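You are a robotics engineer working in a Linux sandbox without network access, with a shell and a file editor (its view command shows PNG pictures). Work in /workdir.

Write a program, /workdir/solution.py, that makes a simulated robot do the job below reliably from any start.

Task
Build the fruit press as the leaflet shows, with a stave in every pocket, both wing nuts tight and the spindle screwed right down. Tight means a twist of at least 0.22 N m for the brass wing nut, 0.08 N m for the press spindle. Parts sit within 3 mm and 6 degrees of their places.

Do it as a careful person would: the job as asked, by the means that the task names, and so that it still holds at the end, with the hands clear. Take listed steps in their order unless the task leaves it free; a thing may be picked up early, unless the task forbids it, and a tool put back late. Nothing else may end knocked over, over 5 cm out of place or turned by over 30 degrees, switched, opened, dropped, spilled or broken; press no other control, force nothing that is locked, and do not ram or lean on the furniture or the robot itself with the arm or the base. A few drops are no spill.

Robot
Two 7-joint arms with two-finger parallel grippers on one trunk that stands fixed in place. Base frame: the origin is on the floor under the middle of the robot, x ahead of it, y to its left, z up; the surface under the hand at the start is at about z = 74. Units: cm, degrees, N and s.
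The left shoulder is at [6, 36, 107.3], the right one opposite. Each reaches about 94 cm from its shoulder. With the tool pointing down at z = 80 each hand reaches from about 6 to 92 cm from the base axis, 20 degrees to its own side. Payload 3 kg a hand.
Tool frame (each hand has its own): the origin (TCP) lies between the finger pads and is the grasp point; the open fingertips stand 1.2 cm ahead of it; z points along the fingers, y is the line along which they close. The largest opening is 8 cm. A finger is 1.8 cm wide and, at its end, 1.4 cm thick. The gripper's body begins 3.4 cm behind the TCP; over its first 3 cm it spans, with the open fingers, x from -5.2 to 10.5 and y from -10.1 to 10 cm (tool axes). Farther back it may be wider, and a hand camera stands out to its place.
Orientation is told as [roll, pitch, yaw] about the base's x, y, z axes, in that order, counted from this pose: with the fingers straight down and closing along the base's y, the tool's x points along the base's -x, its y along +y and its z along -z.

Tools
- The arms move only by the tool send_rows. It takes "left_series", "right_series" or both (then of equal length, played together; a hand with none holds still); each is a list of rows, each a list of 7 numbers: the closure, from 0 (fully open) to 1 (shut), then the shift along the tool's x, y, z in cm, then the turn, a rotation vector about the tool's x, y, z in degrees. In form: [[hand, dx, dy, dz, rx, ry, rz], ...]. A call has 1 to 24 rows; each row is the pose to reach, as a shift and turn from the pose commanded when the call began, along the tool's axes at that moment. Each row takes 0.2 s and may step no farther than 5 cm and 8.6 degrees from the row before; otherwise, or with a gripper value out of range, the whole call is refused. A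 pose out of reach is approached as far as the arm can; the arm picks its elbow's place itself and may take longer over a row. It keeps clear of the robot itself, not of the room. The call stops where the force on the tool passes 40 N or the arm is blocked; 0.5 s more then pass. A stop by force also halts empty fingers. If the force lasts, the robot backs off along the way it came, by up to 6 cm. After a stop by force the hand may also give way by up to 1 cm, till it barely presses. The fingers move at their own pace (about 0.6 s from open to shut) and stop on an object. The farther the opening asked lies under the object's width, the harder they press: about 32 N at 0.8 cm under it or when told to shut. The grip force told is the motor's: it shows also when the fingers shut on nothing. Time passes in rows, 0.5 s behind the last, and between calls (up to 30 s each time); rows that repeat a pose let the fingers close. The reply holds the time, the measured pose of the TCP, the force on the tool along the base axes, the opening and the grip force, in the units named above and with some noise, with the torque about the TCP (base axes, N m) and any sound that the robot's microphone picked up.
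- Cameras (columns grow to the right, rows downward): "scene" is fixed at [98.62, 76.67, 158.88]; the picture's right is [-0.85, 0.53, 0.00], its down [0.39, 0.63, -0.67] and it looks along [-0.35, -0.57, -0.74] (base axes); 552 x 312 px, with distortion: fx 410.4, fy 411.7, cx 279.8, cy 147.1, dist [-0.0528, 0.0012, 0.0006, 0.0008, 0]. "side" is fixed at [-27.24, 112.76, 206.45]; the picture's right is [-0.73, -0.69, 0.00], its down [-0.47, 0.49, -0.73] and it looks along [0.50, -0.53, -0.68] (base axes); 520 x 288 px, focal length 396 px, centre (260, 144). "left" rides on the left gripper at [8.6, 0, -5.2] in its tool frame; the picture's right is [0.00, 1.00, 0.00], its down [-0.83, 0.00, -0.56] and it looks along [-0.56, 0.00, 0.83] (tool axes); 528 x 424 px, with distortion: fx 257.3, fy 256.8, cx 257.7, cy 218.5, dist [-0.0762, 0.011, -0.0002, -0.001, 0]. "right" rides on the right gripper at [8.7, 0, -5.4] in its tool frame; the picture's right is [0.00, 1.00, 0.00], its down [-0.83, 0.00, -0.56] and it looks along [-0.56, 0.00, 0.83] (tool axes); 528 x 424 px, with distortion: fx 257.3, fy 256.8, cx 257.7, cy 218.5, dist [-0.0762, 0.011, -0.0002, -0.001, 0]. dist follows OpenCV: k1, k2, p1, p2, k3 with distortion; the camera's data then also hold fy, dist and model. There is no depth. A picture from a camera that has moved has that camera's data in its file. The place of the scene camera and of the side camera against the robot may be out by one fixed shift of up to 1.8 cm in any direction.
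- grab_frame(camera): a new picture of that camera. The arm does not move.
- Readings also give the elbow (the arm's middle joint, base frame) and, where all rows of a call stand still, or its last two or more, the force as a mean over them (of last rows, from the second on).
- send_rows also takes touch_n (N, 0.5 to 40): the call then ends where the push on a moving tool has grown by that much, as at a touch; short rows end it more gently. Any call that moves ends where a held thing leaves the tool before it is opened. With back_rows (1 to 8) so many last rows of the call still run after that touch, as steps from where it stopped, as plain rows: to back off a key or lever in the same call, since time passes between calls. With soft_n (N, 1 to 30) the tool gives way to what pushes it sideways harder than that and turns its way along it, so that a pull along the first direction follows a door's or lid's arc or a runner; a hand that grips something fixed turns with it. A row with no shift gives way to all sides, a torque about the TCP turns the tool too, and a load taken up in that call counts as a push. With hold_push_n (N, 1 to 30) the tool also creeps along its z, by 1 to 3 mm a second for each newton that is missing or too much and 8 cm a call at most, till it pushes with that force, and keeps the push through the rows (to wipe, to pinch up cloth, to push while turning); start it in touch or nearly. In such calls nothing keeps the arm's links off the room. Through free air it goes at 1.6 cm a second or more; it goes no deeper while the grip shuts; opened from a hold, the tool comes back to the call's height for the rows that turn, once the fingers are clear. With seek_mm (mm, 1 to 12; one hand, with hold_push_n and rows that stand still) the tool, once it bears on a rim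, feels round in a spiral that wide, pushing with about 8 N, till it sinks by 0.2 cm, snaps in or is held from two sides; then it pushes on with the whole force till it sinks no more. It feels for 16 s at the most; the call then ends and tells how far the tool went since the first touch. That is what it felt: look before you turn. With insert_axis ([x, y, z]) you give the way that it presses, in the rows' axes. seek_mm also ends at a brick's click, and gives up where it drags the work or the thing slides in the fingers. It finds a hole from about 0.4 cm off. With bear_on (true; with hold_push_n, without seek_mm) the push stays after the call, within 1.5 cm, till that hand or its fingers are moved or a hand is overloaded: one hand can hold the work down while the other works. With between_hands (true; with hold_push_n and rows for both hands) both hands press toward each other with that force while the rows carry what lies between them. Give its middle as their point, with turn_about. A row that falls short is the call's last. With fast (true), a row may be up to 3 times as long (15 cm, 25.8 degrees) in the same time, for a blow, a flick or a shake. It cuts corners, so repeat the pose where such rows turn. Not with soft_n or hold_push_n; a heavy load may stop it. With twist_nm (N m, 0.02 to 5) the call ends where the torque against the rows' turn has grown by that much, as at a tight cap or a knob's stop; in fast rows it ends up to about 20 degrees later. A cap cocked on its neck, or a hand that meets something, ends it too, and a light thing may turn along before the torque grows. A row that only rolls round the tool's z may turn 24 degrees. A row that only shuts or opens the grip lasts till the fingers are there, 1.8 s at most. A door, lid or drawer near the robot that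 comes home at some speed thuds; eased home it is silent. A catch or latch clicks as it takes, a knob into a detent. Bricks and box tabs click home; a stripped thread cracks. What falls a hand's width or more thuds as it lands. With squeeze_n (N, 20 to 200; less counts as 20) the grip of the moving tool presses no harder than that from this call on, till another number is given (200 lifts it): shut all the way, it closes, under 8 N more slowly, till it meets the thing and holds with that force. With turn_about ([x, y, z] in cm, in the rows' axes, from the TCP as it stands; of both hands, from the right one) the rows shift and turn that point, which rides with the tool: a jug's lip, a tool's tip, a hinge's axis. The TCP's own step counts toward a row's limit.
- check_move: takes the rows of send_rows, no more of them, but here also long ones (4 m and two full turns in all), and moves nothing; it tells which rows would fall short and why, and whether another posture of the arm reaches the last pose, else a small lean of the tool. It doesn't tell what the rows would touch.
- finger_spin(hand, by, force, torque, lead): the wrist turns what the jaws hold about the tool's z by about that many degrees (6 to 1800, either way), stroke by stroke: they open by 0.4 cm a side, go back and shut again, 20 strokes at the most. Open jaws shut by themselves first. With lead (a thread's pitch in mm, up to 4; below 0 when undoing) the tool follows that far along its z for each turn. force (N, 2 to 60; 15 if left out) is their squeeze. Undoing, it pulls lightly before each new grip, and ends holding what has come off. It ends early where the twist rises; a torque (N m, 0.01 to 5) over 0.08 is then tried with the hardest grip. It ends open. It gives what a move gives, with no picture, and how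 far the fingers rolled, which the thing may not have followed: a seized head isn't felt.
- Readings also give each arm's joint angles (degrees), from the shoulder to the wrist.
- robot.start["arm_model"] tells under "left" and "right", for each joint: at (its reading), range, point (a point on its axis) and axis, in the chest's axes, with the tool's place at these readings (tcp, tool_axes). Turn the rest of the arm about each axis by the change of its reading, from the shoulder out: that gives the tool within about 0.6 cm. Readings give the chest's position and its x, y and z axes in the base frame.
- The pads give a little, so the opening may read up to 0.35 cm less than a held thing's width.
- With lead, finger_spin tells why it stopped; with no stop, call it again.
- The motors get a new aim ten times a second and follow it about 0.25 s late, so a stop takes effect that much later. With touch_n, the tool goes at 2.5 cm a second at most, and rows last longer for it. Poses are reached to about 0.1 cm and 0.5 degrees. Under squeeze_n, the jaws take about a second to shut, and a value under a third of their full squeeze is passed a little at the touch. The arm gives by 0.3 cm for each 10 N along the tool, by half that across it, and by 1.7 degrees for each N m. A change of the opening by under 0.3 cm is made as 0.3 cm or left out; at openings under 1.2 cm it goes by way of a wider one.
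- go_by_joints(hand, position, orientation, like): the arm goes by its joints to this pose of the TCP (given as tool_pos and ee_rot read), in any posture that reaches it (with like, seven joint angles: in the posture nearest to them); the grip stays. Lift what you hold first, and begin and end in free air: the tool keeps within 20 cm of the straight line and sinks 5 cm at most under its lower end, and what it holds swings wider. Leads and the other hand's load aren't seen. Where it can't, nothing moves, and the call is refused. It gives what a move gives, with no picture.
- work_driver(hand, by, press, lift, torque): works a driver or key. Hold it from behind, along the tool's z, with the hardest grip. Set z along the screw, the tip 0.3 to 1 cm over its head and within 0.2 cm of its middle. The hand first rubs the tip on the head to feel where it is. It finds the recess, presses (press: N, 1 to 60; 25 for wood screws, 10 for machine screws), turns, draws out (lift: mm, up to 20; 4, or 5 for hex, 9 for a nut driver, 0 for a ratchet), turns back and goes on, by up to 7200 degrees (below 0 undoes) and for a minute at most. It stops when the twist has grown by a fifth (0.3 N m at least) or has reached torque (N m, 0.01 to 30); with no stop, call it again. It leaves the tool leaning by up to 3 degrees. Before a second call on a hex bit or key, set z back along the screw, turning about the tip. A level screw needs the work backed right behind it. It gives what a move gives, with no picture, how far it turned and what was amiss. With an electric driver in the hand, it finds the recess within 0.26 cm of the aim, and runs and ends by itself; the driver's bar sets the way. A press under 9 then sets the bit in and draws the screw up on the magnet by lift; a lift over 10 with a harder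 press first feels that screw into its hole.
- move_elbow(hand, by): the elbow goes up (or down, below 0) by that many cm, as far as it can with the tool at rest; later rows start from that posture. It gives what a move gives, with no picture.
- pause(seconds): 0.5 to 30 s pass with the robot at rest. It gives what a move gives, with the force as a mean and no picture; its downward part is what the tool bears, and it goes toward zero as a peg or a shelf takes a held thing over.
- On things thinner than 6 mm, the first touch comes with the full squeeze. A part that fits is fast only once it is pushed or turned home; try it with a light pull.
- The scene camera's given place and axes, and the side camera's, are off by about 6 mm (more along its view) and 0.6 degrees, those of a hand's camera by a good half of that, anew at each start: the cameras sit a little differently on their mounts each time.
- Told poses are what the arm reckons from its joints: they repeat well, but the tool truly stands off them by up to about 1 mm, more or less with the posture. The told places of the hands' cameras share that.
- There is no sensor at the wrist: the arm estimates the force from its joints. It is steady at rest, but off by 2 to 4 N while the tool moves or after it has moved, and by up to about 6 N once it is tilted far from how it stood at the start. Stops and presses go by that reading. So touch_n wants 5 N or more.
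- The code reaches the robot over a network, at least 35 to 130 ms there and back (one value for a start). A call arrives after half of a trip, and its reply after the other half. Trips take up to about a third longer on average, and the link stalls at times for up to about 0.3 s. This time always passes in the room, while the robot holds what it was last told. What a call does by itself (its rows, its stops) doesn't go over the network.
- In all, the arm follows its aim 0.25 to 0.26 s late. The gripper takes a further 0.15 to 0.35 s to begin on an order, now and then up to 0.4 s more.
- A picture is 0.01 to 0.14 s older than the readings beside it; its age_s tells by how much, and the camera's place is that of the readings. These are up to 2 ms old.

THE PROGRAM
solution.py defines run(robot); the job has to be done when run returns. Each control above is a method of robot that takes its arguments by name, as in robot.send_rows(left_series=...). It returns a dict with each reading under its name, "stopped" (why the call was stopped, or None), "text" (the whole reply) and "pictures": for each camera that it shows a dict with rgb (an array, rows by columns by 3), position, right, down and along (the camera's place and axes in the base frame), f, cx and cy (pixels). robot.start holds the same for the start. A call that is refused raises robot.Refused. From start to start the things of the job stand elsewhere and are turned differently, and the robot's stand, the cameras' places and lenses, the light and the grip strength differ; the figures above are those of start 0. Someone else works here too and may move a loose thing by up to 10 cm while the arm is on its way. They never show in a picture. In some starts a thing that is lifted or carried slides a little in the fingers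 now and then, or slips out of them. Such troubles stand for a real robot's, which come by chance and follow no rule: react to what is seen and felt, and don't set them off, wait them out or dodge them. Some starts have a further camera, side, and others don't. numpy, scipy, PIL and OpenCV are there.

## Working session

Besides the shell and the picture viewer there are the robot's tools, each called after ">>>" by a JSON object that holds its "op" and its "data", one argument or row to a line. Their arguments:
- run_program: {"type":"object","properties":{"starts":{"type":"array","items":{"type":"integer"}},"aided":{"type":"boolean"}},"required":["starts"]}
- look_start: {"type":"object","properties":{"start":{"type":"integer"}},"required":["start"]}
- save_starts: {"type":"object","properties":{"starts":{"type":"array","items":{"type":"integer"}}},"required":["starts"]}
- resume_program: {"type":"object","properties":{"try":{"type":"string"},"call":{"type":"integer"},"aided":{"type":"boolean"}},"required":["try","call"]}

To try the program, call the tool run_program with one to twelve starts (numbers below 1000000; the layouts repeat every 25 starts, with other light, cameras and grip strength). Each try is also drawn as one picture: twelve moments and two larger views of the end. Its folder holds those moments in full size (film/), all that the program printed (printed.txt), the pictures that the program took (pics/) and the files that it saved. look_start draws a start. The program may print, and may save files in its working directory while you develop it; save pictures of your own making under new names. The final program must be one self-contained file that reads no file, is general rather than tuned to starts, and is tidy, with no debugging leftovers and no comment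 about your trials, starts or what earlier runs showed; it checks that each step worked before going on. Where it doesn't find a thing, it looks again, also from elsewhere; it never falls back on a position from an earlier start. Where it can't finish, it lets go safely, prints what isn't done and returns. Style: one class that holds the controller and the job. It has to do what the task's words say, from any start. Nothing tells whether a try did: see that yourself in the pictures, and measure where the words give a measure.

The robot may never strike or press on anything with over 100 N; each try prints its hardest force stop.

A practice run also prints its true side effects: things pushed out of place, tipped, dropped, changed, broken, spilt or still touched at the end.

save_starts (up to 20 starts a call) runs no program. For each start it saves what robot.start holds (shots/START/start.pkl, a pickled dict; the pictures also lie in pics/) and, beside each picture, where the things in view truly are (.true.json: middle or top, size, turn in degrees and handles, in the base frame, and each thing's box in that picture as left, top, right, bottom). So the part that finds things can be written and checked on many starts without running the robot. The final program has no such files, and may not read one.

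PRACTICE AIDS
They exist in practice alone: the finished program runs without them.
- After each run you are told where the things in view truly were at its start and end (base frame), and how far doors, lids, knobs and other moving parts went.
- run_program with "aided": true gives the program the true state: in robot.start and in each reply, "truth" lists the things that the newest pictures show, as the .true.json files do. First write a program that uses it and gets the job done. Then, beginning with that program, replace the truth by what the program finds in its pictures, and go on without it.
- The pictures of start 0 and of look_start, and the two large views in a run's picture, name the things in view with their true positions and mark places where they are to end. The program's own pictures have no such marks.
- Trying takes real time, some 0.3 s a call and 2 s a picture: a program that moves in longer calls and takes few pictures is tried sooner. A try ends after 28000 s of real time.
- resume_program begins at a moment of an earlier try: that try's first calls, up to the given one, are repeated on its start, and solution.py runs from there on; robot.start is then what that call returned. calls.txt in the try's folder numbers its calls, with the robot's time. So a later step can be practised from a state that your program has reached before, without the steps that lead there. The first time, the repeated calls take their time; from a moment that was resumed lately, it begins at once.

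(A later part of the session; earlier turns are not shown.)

```bash
cd /workdir && wc -l src/*.py dev/*.py && cat src/1_geometry.py src/2_shapes.py
```

```text
   89 src/1_geometry.py
  179 src/2_shapes.py
  215 src/3_vision.py
   93 src/4_room.py
  138 src/5_arms.py
  135 src/6_eyes.py
  118 src/7_handling.py
   80 src/8_job.py
   27 dev/cam.py
   42 dev/e1.py
   19 dev/e2.py
   53 dev/lib0.py
   65 dev/lib1.py
   77 dev/lib2.py
   30 dev/off.py
   40 dev/trace.py
   79 dev/vis.py
    9 dev/x1.py
 1488 total
"""Builds the fruit press: pan, drain plate, twelve staves, hoop, pressure plate, beam, wing nuts, spindle.

Lengths are in cm and angles in degrees. A pose is a 4 x 4 matrix. A part's frame has its origin
in the middle of its underside and z up, as it sits in the finished press.
"""
import math
from types import SimpleNamespace

import cv2
import numpy as np
from scipy.ndimage import gaussian_filter1d, median_filter
from scipy.spatial.transform import Rotation

TABLE = 74.0
UP = np.array([0.0, 0.0, 1.0])
TOOL_DOWN = np.diag([-1.0, 1.0, -1.0])


# ---------------------------------------------------------------- poses

def rotation(vector):
    return Rotation.from_rotvec(vector, degrees=True).as_matrix()


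def rotvec(matrix):
    return Rotation.from_matrix(matrix[:3, :3]).as_rotvec(degrees=True)


def frame(position=(0, 0, 0), axes=None):
    pose = np.eye(4)
    pose[:3, 3] = position
    if axes is not None:
        pose[:3, :3] = axes
    return pose


def upright(x=0.0, y=0.0, z=0.0, yaw=0.0):
    return frame((x, y, z), rotation(UP * yaw))


def tool_at(position, yaw, pitch=0.0):
    """Tool pose; the pitch leans it about the closing line, and above 0 it raises the camera."""
    return frame(position, rotation(UP * yaw) @ rotation((0, pitch, 0)) @ TOOL_DOWN)


def raised(pose, height):
    return frame(UP * height) @ pose


def inverse(pose):
    return frame(-pose[:3, 3] @ pose[:3, :3], pose[:3, :3].T)


def transform(pose, points):
    return np.asarray(points, float) @ pose[:3, :3].T + pose[:3, 3]


def nudged(pose, step, axes=np.eye(3)):
    """The pose shifted by step[:3] and turned about its own origin by step[3:6], along the given axes."""
    return frame(pose[:3, 3] + axes @ step[:3], rotation(axes @ step[3:6]) @ pose[:3, :3])


def between(start, end, share):
    return nudged(start, share * np.r_[end[:3, 3] - start[:3, 3], rotvec(end @ inverse(start))])


def heading(angle):
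    return np.array([math.cos(math.radians(angle)), math.sin(math.radians(angle)), 0.0])


def bearing(vector):
    return math.degrees(math.atan2(vector[1], vector[0]))


def yaw_of(pose):
    return bearing(pose[:3, 1]) - 90


def lean_of(pose):
    return math.degrees(math.acos(min(1.0, abs(pose[2, 2]))))


def wrapped(angle, period=360):
    return (angle + period / 2) % period - period / 2


def apart(pose, other):
    return float(np.linalg.norm(pose[:2, 3] - other[:2, 3]))


# ---------------------------------------------------------------- the parts

POST, POST_SHOULDER, POST_TIP = 11.0, 13.2, 15.4
PAN_FLOOR, PAN_RIM, POCKET_RADIUS = 3.0, 4.6, 5.25
STAVE, RACK_FLOOR, RACK_TOP = 9.0, 0.5, 2.3
DRAIN_TOP, PLATE_TOP, HOOP_TOP, BEAM_TOP, BUSH_TOP = 2.6, 5.4, 1.7, 1.5, 2.5
NUT_TOP, BLOCK_TOP, HUB_BOTTOM, SPINDLE_TOP, HUB_RADIUS = 1.25, 4.87, 4.25, 7.15, 1.15
POCKETS = [upright(*POCKET_RADIUS * heading(15 + 30 * k)[:2], PAN_FLOOR, 105 + 30 * k) for k in range(12)]
SLOTS = [upright(5.4 * (i - 1.5), 5.0 * (j - 1), RACK_FLOOR) for j in range(3) for i in range(4)]
SPINDLE_LYING = frame((0, SPINDLE_TOP - 0.65, HUB_RADIUS), rotation((90, 0, 0)))


# An edge is a row of nine numbers: a point, its tangent, and the normal along which the colour fades.

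def line(start, end, normal, count, trim=0.2):
    start, end = np.array(start, float), np.array(end, float)
    points = start + np.linspace(trim, 1 - trim, count)[:, None] * (end - start)
    return np.c_[points, np.tile((end - start) / np.linalg.norm(end - start), (count, 1)), np.tile(normal, (count, 1))]


def circle(radius, z, sign, count, x=0.0):
    outward = np.array([heading(360 * (k + 0.5) / count) for k in range(count)])
    return np.c_[outward * radius + (x, 0, z), np.cross(UP, outward), outward * sign]


def rectangle(dx, dy, z, sign, count_x, count_y, x=0.0):
    sides = [line((x - dx, s * dy, z), (x + dx, s * dy, z), (0, s * sign, 0), count_x, 0.6 / count_x) for s in (1, -1)]
    ends = [line((x + s * dx, -dy, z), (x + s * dx, dy, z), (s * sign, 0, 0), count_y, 0.6 / count_y) for s in (1, -1)]
    return np.vstack(sides + ends)


def placed(pose, edges):
    return np.c_[transform(pose, edges[:, :3]), edges[:, 3:6] @ pose[:3, :3].T, edges[:, 6:] @ pose[:3, :3].T]


def box_outline(low, high, eye, spacing=0.45):
    """The silhouette of a box as it is seen from the eye."""
    bounds, axes, edges = np.array([low, high], float), np.eye(3), []
    for along, a, b in ((0, 1, 2), (1, 2, 0), (2, 0, 1)):
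        for i, j in ((0, 0), (0, 1), (1, 0), (1, 1)):
            if (eye[a] - bounds[i, a]) * (2 * i - 1) * (eye[b] - bounds[j, b]) * (2 * j - 1) < 0:
                ends = bounds.copy()
                ends[:, a], ends[:, b] = bounds[i, a], bounds[j, b]
                count = max(2, round((high[along] - low[along]) / spacing))
                edges.append(line(*ends, axes[a] * (2 * i - 1) + axes[b] * (2 * j - 1), count, 0.6 / count))
    return np.vstack(edges)


def flanks(radius, bottom, top, eye, count):
    """The two straight sides of an upright cylinder as it is seen from the eye."""
    spread = math.degrees(math.acos(min(1.0, radius / max(np.linalg.norm(eye[:2]), 1e-6))))
    sides = [heading(bearing(eye) + s * spread) for s in (1, -1)]
    return np.vstack([line(radius * n + UP * bottom, radius * n + UP * top, n, count, 0.1) for n in sides])


def facing(edges, eye, sign=1):
    return edges[sign * ((eye - edges[:, :3]) * edges[:, 6:]).sum(1) > 0]


def pan_edges(empty):
    """The sharp edges of the pan's rim, with the mouths of the pockets that are still empty."""
    z = PAN_RIM - PAN_FLOOR
    walls = np.vstack([line((-1.1, y, z), (1.1, y, z), (0, y, 0), 3) for y in (0.81, -0.86)])
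    mouths = [placed(POCKETS[k], rectangle(1.12, 0.47, z, -1, 4, 2)) for k in empty]
    return np.vstack(mouths + [placed(pose, walls) for pose in POCKETS] + [circle(7.18, PAN_RIM - 0.41, -1, 48)])


def edges_of(kind, eye):
    """The edges that a part shows to an eye in its own frame, with the colour channel that shows each set."""
    if kind == "pan":
        rim, arms = circle(7.58, PAN_RIM - 0.45, 1, 72), rectangle(12.7, 1.85, 2.5, 1, 30, 5)
        return [(facing(np.vstack([rim[abs(rim[:, 1]) > 2.2], arms[abs(arms[:, 0]) > 8.3]]), eye, -1), "red")]
    if kind == "drain":
        return [(circle(4.35, 0.4, 1, 48), "any"), (facing(circle(1.75, DRAIN_TOP, 1, 32), eye), "grey")]
    if kind == "plate":
        return [(circle(4.55, 1.35, 1, 60), "yellow")]
    if kind == "hoop":
        outer = circle(6.4, HOOP_TOP, 1, 60)
        lugs = np.vstack([rectangle(0.95, 0.97, HOOP_TOP, 1, 4, 3, x) for x in (7.35, -7.35)])
        return [(np.vstack([outer[abs(outer[:, 1]) > 1.3], circle(4.85, HOOP_TOP, -1, 48), lugs[abs(lugs[:, 0]) > 6.6]]), "red")]
    if kind == "beam":
        top = rectangle(12.5, 1.6, BEAM_TOP, 1, 36, 5)
        return [(top[abs(top[:, 0]) > 2.5], "red"),
                (np.vstack([circle(0.46, BEAM_TOP, -1, 8, x) for x in (POST, -POST)]), "R"),
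                (np.vstack([circle(1.5, BUSH_TOP, 1, 28), circle(0.86, BUSH_TOP, -1, 16)]), "G")]
    if kind == "nut":
        rim = circle(0.75, NUT_TOP, 1, 20)
        wings = [line((s * 0.8, y, NUT_TOP + 0.15), (s * 1.65, y, NUT_TOP + 1.05), (0, y, 0), 4, 0.05)
                 for s in (1, -1) for y in (0.22, -0.22)]
        return [(circle(0.4, NUT_TOP, -1, 14), "R"), (np.vstack([rim[abs(rim[:, 1]) > 0.4]] + wings), "yellow")]
    if kind == "block":
        return [(rectangle(0.8, 0.8, BLOCK_TOP, -1, 5, 5), "R"), (rectangle(3.2, 3.2, BLOCK_TOP, 1, 8, 8), "any")]
    if kind == "stave":
        return [(box_outline((-1.1, -0.45, 0), (1.1, 0.45, STAVE), eye), "yellow")]
    if kind == "spindle":
        handle = box_outline((-3.9, -0.6, SPINDLE_TOP - 1.25), (3.9, 0.6, SPINDLE_TOP - 0.05), eye)
        body = [flanks(HUB_RADIUS, HUB_BOTTOM, SPINDLE_TOP - 1.4, eye, 4), flanks(0.55, 0.2, 2.0, eye, 5),
                flanks(0.62, 2.0, HUB_BOTTOM - 0.3, eye, 4)]
        return [(handle[abs(handle[:, 0]) > 1.5], "dark"), (np.vstack(body), "any")]
    raise KeyError(kind)


def pattern_of(kind, x, y):
    """A part from above as layers: height over the table, colour class, where that is and where it is not."""
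    r, ax, ay = np.hypot(x, y), abs(x), abs(y)
    if kind == "pan":
        arms, spout = (ax > 8) & (ax < 12.5) & (ay < 1.6), (ax < 0.9) & (y > 7.8) & (y < 9.8)
        return [(4.2, "red", r < 7.3, (r > 8.6) & (r < 10) & (ay > 3) & (ax > 2)),
                (2.6, "red", arms, (ax > 9.5) & (ax < 12.5) & (ay > 2.6) & (ay < 4)),
                (3.8, "red", spout, spout[::-1, ::-1])]
    if kind == "hoop":
        lugs = (ax > 6.8) & (ax < 8.2) & (ay < 0.9)
        return [(1.4, "red", (r > 4.9) & (r < 6.3), (r < 3.8) | (r > 7.3) & (r < 8.3) & (ay > 2)),
                (1.4, "red", lugs, (ax > 7.2) & (ax < 8.4) & (ay > 1.7) & (ay < 3))]
    if kind == "beam":
        return [(1.3, "red", (ax > 2) & (ax < 12.3) & (ay < 1.4), (ax < 15) & (ay < 3.6) & ((ax > 13.3) | (ay > 2.5))),
                (2.5, "yellow", (r > 0.9) & (r < 1.5), (r > 2.3) & (r < 3.3))]
    if kind == "plate":
        return [(1.3, "yellow", (r > 2) & (r < 4.4), (r > 5.4) & (r < 6.4))]
    if kind == "drain":
        return [(0.4, "steel", (r > 1.8) & (r < 4.3), (r > 5) & (r < 6.2))]
    if kind == "nut":
        return [(1.5, "yellow", (r < 0.8) | (ax < 1.7) & (ay < 0.3), (r < 3.4) & ((r > 2.5) | (ay > 1.4)))]
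    if kind == "block":
        square = np.maximum(ax, ay)
        return [(BLOCK_TOP, "warm", (square > 1.2) & (square < 3.1), (square > 4.6) & (square < 5.6)),
                (BLOCK_TOP, "hole", square < 0.7, (square > 1.2) & (square < 2.4))]
    if kind == "rack":
        tops = (abs(wrapped(x - 2.7, 5.4)) < 1.1) & (abs(wrapped(y, 5.0)) < 0.45) & (ax < 10) & (ay < 7)
        return [(RACK_TOP, "warm", (ax < 10.2) & (ay < 6.4), (ax < 12.6) & (ay < 8.8) & ((ax > 11.2) | (ay > 7.4))),
                (RACK_FLOOR + STAVE, "yellow", tops, (ax < 13) & (ay < 9) & ~tops)]
    if kind == "leaflet":
        return [(0.5, "steel", (x > 0.5) & (x < 2) & (ay < 20.5), (x > -3) & (x < -1) & (ay < 20.5) | (x > 0) & (x < 2) & (ay > 22) & (ay < 25))]
    handle = (ax > 1.4) & (ax < 3.8) & (ay < 0.55)
    if kind == "lying spindle":
        return [(1.4, "black", handle, (ax < 0.9) & (y > -0.5) & (y < 2) | (ax > 1.9) & (ax < 3.8) & (y > 1.4) & (y < 2.6)),
                (1.4, "steel", (ax < 0.9) & (y > -0.5) & (y < 2) | (ax < 0.5) & (y > 2) & (y < 6.3),
                 (ax > 1.8) & (ax < 3) & (y > -0.5) & (y < 6.3))]
    if kind == "standing spindle":
        return [(SPINDLE_TOP, "black", handle, (r < 1) | (ax < 3.8) & (ay > 1.5) & (ay < 2.5)),
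                (SPINDLE_TOP, "steel", r < 1.1, (r > 1.7) & (r < 2.7))]
    raise KeyError(kind)


SYMMETRY = {"pan": 360, "hoop": 180, "beam": 180, "plate": 0, "drain": 0, "nut": 180, "block": 90, "rack": 180,
            "lying spindle": 360, "standing spindle": 180}


def box_points(low, high, spacing=0.18):
    grid = np.stack(np.meshgrid(*[np.linspace(a, b, math.ceil((b - a) / spacing) + 1) for a, b in zip(low, high)]), -1).reshape(-1, 3)
    return grid[(np.isclose(grid, low) | np.isclose(grid, high)).any(1)]


def tube_points(inner, outer, bottom, top, x=0.0, spacing=0.18):
    def ring(radius, z):
        angles = np.linspace(0, 2 * np.pi, math.ceil(2 * np.pi * radius / spacing) + 2)
        return np.c_[x + radius * np.cos(angles), radius * np.sin(angles), np.full(len(angles), z)]
    return np.vstack([ring(r, z) for r in np.linspace(inner, outer, math.ceil((outer - inner) / spacing) + 1) for z in (bottom, top)]
                     + [ring(outer, z) for z in np.arange(bottom, top, spacing)])


SOLIDS = {name: np.vstack(pieces) for name, pieces in {
    "pan": [tube_points(4.45, 7.6, 0, PAN_RIM), tube_points(0, 4.45, 0, PAN_FLOOR), box_points((-1, 7, 2), (1, 10.1, 4)),
            box_points((-12.8, -1.9, 0), (12.8, 1.9, 2.6))]
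    + [tube_points(0, r, 2.6, top, x) for x in (POST, -POST) for r, top in ((0.9, POST_SHOULDER), (0.4, POST_TIP))],
    "drain": [tube_points(0, 4.35, 0, 0.4), tube_points(0, 1.8, 0, DRAIN_TOP)],
    "plate": [tube_points(0, 4.55, 0, 1.4), tube_points(0, 1.2, 0, PLATE_TOP)],
    "hoop": [tube_points(4.85, 6.4, 0, HOOP_TOP)] + [box_points((x - 1, -1, 0), (x + 1, 1, HOOP_TOP)) for x in (7.35, -7.35)],
    "beam": [box_points((-12.5, -1.6, 0), (12.5, 1.6, BEAM_TOP)), tube_points(0, 1.5, 0, BUSH_TOP)],
    "nut": [tube_points(0, 0.75, 0, NUT_TOP), box_points((-1.75, -0.25, 0.5), (1.75, 0.25, 2.1))],
    "block": [box_points((-3.2, -3.2, 0), (3.2, 3.2, BLOCK_TOP))],
    "rack": [box_points((-10.4, -6.6, 0), (10.4, 6.6, RACK_TOP))],
    "stave": [box_points((-1.1, -0.45, 0), (1.1, 0.45, STAVE))],
    "spindle": [tube_points(0, 0.62, 0, HUB_BOTTOM), tube_points(0, HUB_RADIUS, HUB_BOTTOM, SPINDLE_TOP),
                box_points((-3.9, -0.6, SPINDLE_TOP - 1.25), (3.9, 0.6, SPINDLE_TOP))],
    "leaflet": [np.array([(x, y, min(1.8 * x, 28)) for x in np.arange(0, 18, 0.18) for y in np.arange(-21.5, 21.5, 0.18)])],
}.items()}
```

```bash
cd /workdir && cat src/3_vision.py src/4_room.py
```

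```text
# ---------------------------------------------------------------- pictures

CAMERA = np.array([8.6, 0.0, -5.2])
CAMERA_AXIS = np.array([-0.56, 0.0, 0.83])
CELL = 0.25


def finger_boxes(gap):
    """The fingers in the tool frame, as pairs of corners; the one at -y is the mirror image."""
    return [((-0.9, gap / 2, back), (0.9, gap / 2 + thickness, ahead))
            for back, ahead, thickness in ((-0.8, 1.2, 1.5), (-2.1, -0.8, 2.2), (-3.4, -2.1, 2.9))]


def make_view(picture, lens, tool, gap):
    """A hand camera's picture; the lens holds what has been learnt about that camera."""
    u, _, vt = np.linalg.svd(np.array([picture["right"], picture["down"], picture["along"]], float).T)
    view = SimpleNamespace(rgb=picture["rgb"].astype(np.float32), lens=lens, tool=tool, cache={},
                           told=frame(picture["position"], u @ vt),
                           focal=np.array([picture["f"], picture.get("fy", picture["f"])]),
                           centre=np.array([picture["cx"], picture["cy"]]),
                           distortion=np.array(picture.get("dist", np.zeros(5)), float))
    view.open = np.ones(view.rgb.shape[:2], np.uint8)
    view.open[:3] = view.open[-28:] = view.open[:, :3] = view.open[:, -3:] = 0
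    for low, high in finger_boxes(gap):
        for side in (1, -1):
            corners = [(x, side * y, z) for x in (low[0], high[0]) for y in (low[1], high[1]) for z in (low[2], high[2])]
            hull = cv2.convexHull(project(view, transform(tool, corners)).astype(np.int32))
            cv2.fillConvexPoly(view.open, hull, 0)
            cv2.polylines(view.open, [hull], True, 0, 7)
    return view


def camera_pose(view, mount=None):
    mount = view.lens.mount if mount is None else mount
    return view.told @ frame(mount[:3], rotation(mount[3:6]))


def project(view, points, mount=None):
    camera = camera_pose(view, mount)
    local = (points - camera[:3, 3]) @ camera[:3, :3]
    x, y = np.moveaxis(np.clip(local[..., :2] / np.maximum(local[..., 2:], 0.5), -2, 2), -1, 0)
    k1, k2, p1, p2, k3 = view.distortion
    r2 = x * x + y * y
    radial = 1 + r2 * (k1 + r2 * (k2 + r2 * k3))
    bent = np.stack([x * radial + 2 * p1 * x * y + p2 * (r2 + 2 * x * x),
                     y * radial + 2 * p2 * x * y + p1 * (r2 + 2 * y * y)], -1)
    return bent * view.focal + view.centre


def sample(image, pixels, method=cv2.INTER_LINEAR):
    pixels = pixels.astype(np.float32)
    return cv2.remap(image, pixels[..., 0], pixels[..., 1], method, borderMode=cv2.BORDER_REPLICATE)


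def in_sight(view, pixels):
    u, v = np.moveaxis(np.rint(pixels).astype(int), -1, 0)
    return view.open[v.clip(0, view.open.shape[0] - 1), u.clip(0, view.open.shape[1] - 1)] > 0


def channel(view, name):
    """A picture's brightness in one colour, for finding edges."""
    if name not in view.cache:
        weights = {"R": (1, 0, 0), "G": (0, 1, 0), "red": (1, -0.5, -0.5), "not red": (-1, 0.5, 0.5),
                   "yellow": (0.3, 0.7, -1), "grey": (0.4, 0.3, 0.3), "any": (0.4, 0.3, 0.3), "dark": (-0.4, -0.3, -0.3)}
        view.cache[name] = view.rgb @ np.float32(weights[name])
    return view.cache[name]


def hues(view):
    logs = np.log(cv2.GaussianBlur(view.rgb, (0, 0), 0.6) + 8)
    return np.dstack([logs[..., 0] - logs[..., 1], logs[..., 1] - logs[..., 2]]), logs.mean(2)


def colour_class(view, name):
    """How much each pixel belongs to a class of colours, from 0 to 1."""
    if "classes" not in view.cache:
        def ramp(value, width):
            return np.clip(value / width, 0, 1).astype(np.float32)
        hue, light = hues(view)
        a, b = np.moveaxis(hue - view.lens.table_hue, -1, 0)
        around = median_filter(cv2.resize(light, None, fx=0.125, fy=0.125, interpolation=cv2.INTER_AREA), 11)
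        contrast = light - cv2.resize(around, light.shape[::-1])
        red, plain = ramp(a - b - 0.12, 0.25), 1 - ramp(abs(a + b) - 0.22, 0.15)
        view.cache["classes"] = {
            "red": red, "yellow": ramp(b - 0.22, 0.2) * ramp(b - a, 0.12), "warm": ramp(a + b - 0.22, 0.2) * (1 - red),
            "steel": ramp(contrast - 0.02, 0.2) * plain, "black": ramp(-contrast - 0.2, 0.4) * plain,
            "hole": ramp(cv2.GaussianBlur(light, (0, 0), 6) - light - 0.1, 0.4)}
    return view.cache["classes"][name]


def plan_view(views, xs, ys, height, name):
    """One class of colours on a level plane, merged from all pictures that show it."""
    points = np.stack([*np.meshgrid(xs, ys, indexing="ij"), np.full((len(xs), len(ys)), TABLE + height)], -1)
    total, weights = 0, 1e-12
    for view in views:
        pixels = project(view, points)
        weight = in_sight(view, pixels) / ((points - view.told[:3, 3]) ** 2).sum(-1) ** 2
        total, weights = total + weight * sample(colour_class(view, name), pixels), weights + weight
    return (total / weights).astype(np.float32)


def detect(views, kind, region, count=1, allowed=None, yaws=None):
    """The best matches (score, pose) of a part on the table, within the region (x0, x1, y0, y1) and where allowed."""
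    size = {"pan": 13.5, "beam": 15.5, "rack": 16, "hoop": 9, "leaflet": 25}.get(kind, 7)
    xs, ys = (np.arange(low - size, high + size, CELL) for low, high in (region[:2], region[2:]))
    half = round(size / CELL)
    u, v = np.meshgrid(*[np.arange(-half, half + 1) * CELL] * 2, indexing="ij")
    planes = [plan_view(views, xs, ys, height, name) for height, name, _, _ in pattern_of(kind, u, v)]
    best, best_yaw = -np.inf, 0
    for yaw in np.arange(0, max(SYMMETRY[kind], 1), 4 if size > 10 else 7.5) if yaws is None else yaws:
        c, s = heading(yaw)[:2]
        layers = pattern_of(kind, c * u + s * v, c * v - s * u)
        score = sum(cv2.matchTemplate(plane, (inside / inside.sum() - outside / outside.sum()).astype(np.float32), cv2.TM_CCORR)
                    for plane, (_, _, inside, outside) in zip(planes, layers)) / len(layers)
        best_yaw, best = np.where(score > best, yaw, best_yaw), np.maximum(best, score)
    xs, ys, matches = xs[half:-half], ys[half:-half], []
    if allowed is not None:
        best[~allowed(np.stack(np.meshgrid(xs, ys, indexing="ij"), -1))] = -np.inf
    for _ in range(count):
        i, j = np.unravel_index(best.argmax(), best.shape)
        matches.append((float(best[i, j]), upright(xs[i], ys[j], TABLE, best_yaw[i, j])))
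        best[np.hypot(xs[:, None] - xs[i], ys - ys[j]) < 3] = -np.inf
    return matches


def find_edges(view, edges, name, reach, mount):
    """Looks along each edge's normal for the nearest strong step: its pixel, the normal, whether there is one."""
    pixels = project(view, edges[:, :3], mount)
    along = project(view, edges[:, :3] + 0.02 * edges[:, 3:6], mount) - pixels
    along /= np.linalg.norm(along, axis=1)[:, None] + 1e-9
    normal = np.c_[-along[:, 1], along[:, 0]]
    normal *= np.where(((project(view, edges[:, :3] + 0.02 * edges[:, 6:], mount) - pixels) * normal).sum(1) < 0, -1, 1)[:, None]
    steps = np.arange(-reach - 2, reach + 2.01, 0.25)
    track = pixels[:, None] + steps[:, None] * normal[:, None]
    profile = sum(sample(channel(view, name), track + k * along[:, None], cv2.INTER_CUBIC) for k in (-1, 0, 1)) / 3
    slope = -4 * gaussian_filter1d(profile, 2.0, axis=1, order=1)
    if name == "any":
        slope = abs(slope)
    peak = (slope >= np.roll(slope, 1, 1)) & (slope >= np.roll(slope, -1, 1)) & (abs(steps) <= reach)
    row, at = np.arange(len(edges)), np.where(peak, slope * np.exp(-0.5 * (steps / reach) ** 2), -1).argmax(1).clip(1, len(steps) - 2)
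    before, top, after = slope[row, at - 1], slope[row, at], slope[row, at + 1]
    offset = steps[at] + 0.125 * (before - after) / np.minimum(before - 2 * top + after, -1e-6)
    return pixels + offset[:, None] * normal, normal, peak[row, at] & (top > 2.0)


def depth_map(view, points):
    """How far the nearest of the points is in each patch of 4 x 4 pixels and its neighbours."""
    depth = np.full((view.rgb.shape[0] // 4 + 2, view.rgb.shape[1] // 4 + 2), 999, np.float32)
    ahead = (points - view.told[:3, 3]) @ view.told[:3, 2] > 2
    np.minimum.at(depth, patches(view, points[ahead]), np.linalg.norm(points[ahead] - view.told[:3, 3], axis=1))
    return cv2.erode(depth, np.ones((3, 3)))


def patches(view, points):
    u, v = (project(view, points) // 4).astype(int).T + 1
    return v.clip(0, view.rgb.shape[0] // 4 + 1), u.clip(0, view.rgb.shape[1] // 4 + 1)


def fit(views, shape, pose, spread, reaches=(4, 3, 2, 1.5), axes=np.eye(3), cover=None, mount_spread=None):
    """Fits a pose to the edges in the views; returns it, the share of its edges that were found, and the mount.

    shape(eye) gives the edges, spread how far each of the six freedoms (along the axes) is likely to be off,
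    cover the points of things that may hide it. With mount_spread the camera's mount is fitted as well.
    """
    sigma = np.r_[spread, [] if mount_spread is None else mount_spread]
    free = np.flatnonzero(sigma)
    state = np.r_[np.zeros(6), [] if mount_spread is None else views[0].lens.mount]
    depths = [None if cover is None else depth_map(view, cover) for view in views]

    def mount_of(values):
        return None if mount_spread is None else values[6:]

    def misses(values):
        moved = nudged(pose, values, axes)
        return np.concatenate([((project(view, transform(moved, points), mount_of(values)) - pixels) * normals).sum(1)
                               for view, points, pixels, normals in found])

    for reach in reaches:
        now, found, expected = nudged(pose, state, axes), [], 0
        for view, depth in zip(views, depths):
            eye = camera_pose(view, mount_of(state))[:3, 3]
            for local, name in shape(transform(inverse(now), eye)):
                edges = placed(now, local)
                shown = in_sight(view, project(view, edges[:, :3], mount_of(state)))
                if depth is not None:
                    shown &= np.linalg.norm(edges[:, :3] - view.told[:3, 3], axis=1) < depth[patches(view, edges[:, :3])] + 1.8
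                if shown.any():
                    pixels, normals, good = find_edges(view, edges[shown], name, reach, mount_of(state))
                    found.append((view, local[shown][good, :3], pixels[good], normals[good]))
                    expected += shown.sum()
        if sum(len(points) for _, points, _, _ in found) < 8:
            return pose, 0.0, mount_of(state)
        for _ in range(3):
            miss = misses(state)
            slopes = np.stack([(misses(state + 1e-4 * np.eye(len(state))[k]) - miss) / 1e-4 for k in free], 1)
            weight, stiffness = 1 / (1 + (4 * miss / reach) ** 2), (0.35 / sigma[free]) ** 2
            state[free] -= np.linalg.solve(slopes.T @ (slopes * weight[:, None]) + np.diag(stiffness),
                                           slopes.T @ (miss * weight) + stiffness * state[free])
    return nudged(pose, state, axes), float((abs(misses(state)) < 0.6 * reaches[-1]).sum() / expected), mount_of(state)


def table_front(views):
    """The x of the table's near edge, before which the tiled floor shows."""
    xs = np.arange(25, 75, CELL)
    floor = np.median(plan_view(views, xs, np.arange(-35, 35, 1.0), 0, "warm"), axis=1) > 0.4
    return xs[np.cumsum(np.where(floor, 1.0, -1.0) * (np.cumsum(floor) > 0)).argmax()]


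def table_hue(views):
    """The table's colour as a camera shows it."""
    points = np.array([(x, y, TABLE) for x in range(60, 85) for y in range(-55, 55, 2)])
    pixels = [project(view, points) for view in views]
    return np.median(np.vstack([sample(hues(view)[0], at[None])[0][in_sight(view, at)] for view, at in zip(views, pixels)]), axis=0)


# ---------------------------------------------------------------- room for the hands

SHOULDERS = {"left": np.array([6.0, 36.0, 107.3]), "right": np.array([6.0, -36.0, 107.3])}
WRIST_MIDDLE, WRIST_RANGE = {"left": -45.0, "right": 45.0}, 152.0
WRIST_REACH = 71.3
MAP_CORNER, MAP_CELL, MAP_SHAPE = np.array([10.0, -95.0]), 0.2, (600, 950)
HAND = np.vstack([box_points((-2, -10.1, -5), (2, 10.1, -3.4), 0.55), box_points((-3.2, -10.1, -10), (3.2, 10.1, -5), 0.8),
                  box_points((-5.2, -3, -8), (-3.2, 3, -4.2), 0.7), box_points((3, -2.3, -9), (8.5, 2.3, -5), 0.7),
                  box_points((8.5, -2.3, -8), (10.6, 2.3, -4), 0.6), tube_points(4.6, 4.6, -26, -10, spacing=1.2)])


def cells(points):
    index = np.rint((points[..., :2] - MAP_CORNER) / MAP_CELL).astype(int)
    return index[..., 0].clip(0, MAP_SHAPE[0] - 1), index[..., 1].clip(0, MAP_SHAPE[1] - 1)


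def terrain_of(things):
    """Maps of the table: the things' heights with a slim and with a wide margin, and the distance to the nearest."""
    height = np.zeros(MAP_SHAPE, np.float32)
    for thing in things:
        points = transform(thing.pose, SOLIDS[thing.kind])
        np.maximum.at(height, cells(points), points[:, 2])
    slim, wide = (cv2.dilate(height, cv2.getStructuringElement(cv2.MORPH_ELLIPSE, (n, n))) for n in (3, 15))
    return SimpleNamespace(slim=np.maximum(slim, TABLE), wide=wide,
                           distance=cv2.distanceTransform(np.uint8(slim == 0), cv2.DIST_L2, 5) * MAP_CELL)


def wrist_of(hand, tool):
    """Where the wrist stands for a tool pose, and how far its last joint is from the middle of its range."""
    along = tool[:3, 2]
    flange = tool[:3, 3] - 20.7 * along
    outward = flange - SHOULDERS[hand]
    outward -= along * (outward @ along)
    outward /= np.linalg.norm(outward)
    roll = math.degrees(math.atan2(np.cross(outward, tool[:3, 0]) @ along, -outward @ tool[:3, 0]))
    return flange - 8.8 * outward, wrapped(roll - WRIST_MIDDLE[hand])


def slack(hand, tool):
    """How much farther the arm could stretch at a tool pose; below 0 where it can't take the pose."""
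    wrist, roll = wrist_of(hand, tool)
    stretch = np.linalg.norm(wrist - SHOULDERS[hand])
    return WRIST_REACH - stretch if abs(roll) < WRIST_RANGE and stretch > 24 else -99.0


def arm_points(hand, tool, gap, cache={}):
    """Points on the fingers, the hand and the underside of the wrist and forearm."""
    key = round(gap, 1)
    if key not in cache:
        finger = np.vstack([box_points(low, high, 0.45) for low, high in finger_boxes(key)])
        cache[key] = np.vstack([finger, finger * (1, -1, 1), HAND])
    wrist = wrist_of(hand, tool)[0]
    back = (SHOULDERS[hand] - wrist) / np.linalg.norm(SHOULDERS[hand] - wrist)
    along, across = (grid.reshape(-1, 1) for grid in np.meshgrid(np.arange(-4, 25.0), np.arange(-8, 9.0)))
    return np.vstack([transform(tool, cache[key]), wrist + along * back + across * np.cross(UP, back) - 5 * UP])


def awkwardness(hand, tool, gap, terrain):
    """A cost for putting the hand there from above: high when stretched or close to things, infinite when it can't."""
    spare = slack(hand, tool)
    if spare < 0:
        return math.inf
    points = arm_points(hand, tool, gap)
    at = cells(points)
    if (points[:, 2] - terrain.slim[at]).min() < 0.12:
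        return math.inf
    near = (points[:, 2] - terrain.wide[at] < 0.6).sum()
    return 0.25 * max(0.0, 4 - spare) + 0.4 * math.log1p(near) + 0.5 * (wrist_of(hand, tool)[1] / WRIST_RANGE) ** 2


def grasps_of(kind):
    """The ways to hold a part: the tool's pose in its frame, the width held, the opening to come with, and a cost."""
    def leaning(position, yaws, pitches, width, opening, cost=0.0):
        return [SimpleNamespace(tool=tool_at(position, yaw, pitch), width=width, opening=opening, cost=cost + abs(pitch) / 15)
                for yaw in yaws for pitch in pitches]
    around, both = range(0, 360, 15), (0, 180)
    if kind == "pan":
        return leaning((0, 0, PAN_RIM + 0.05), range(45, 360, 90), (0, 10, 20, 30, -10, -20), 3.2, 3.2)
    if kind == "drain":
        return leaning((0, 0, 2.1), around, (0, 12, 22, 30, 36, -12), 3.56, 5.6)
    if kind == "plate":
        return leaning((0, 0, 4.9), around, (0, 12, 22, 32, 42, 48, -12), 2.4, 4.8)
    if kind == "hoop":
        return [grasp for x in (7.55, -7.55) for grasp in leaning((x, 0, 1.6), both, (0,), 1.95, 3.8)]
    if kind == "beam":
        return leaning((0, 0, 1.7), both, (0, 12, 22, 32, 42, -12), 3.2, 5.4)
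    if kind == "stave":
        return leaning((0, 0, STAVE - 0.3), both, (0,), 0.9, 2.8)
    if kind == "nut":
        return leaning((0, 0, 1.5), both, (0,), 1.5, 3.2) + leaning((0, 0, 1.9), both, (0,), 1.5, 2.6, 1.0)
    raise KeyError(kind)
```

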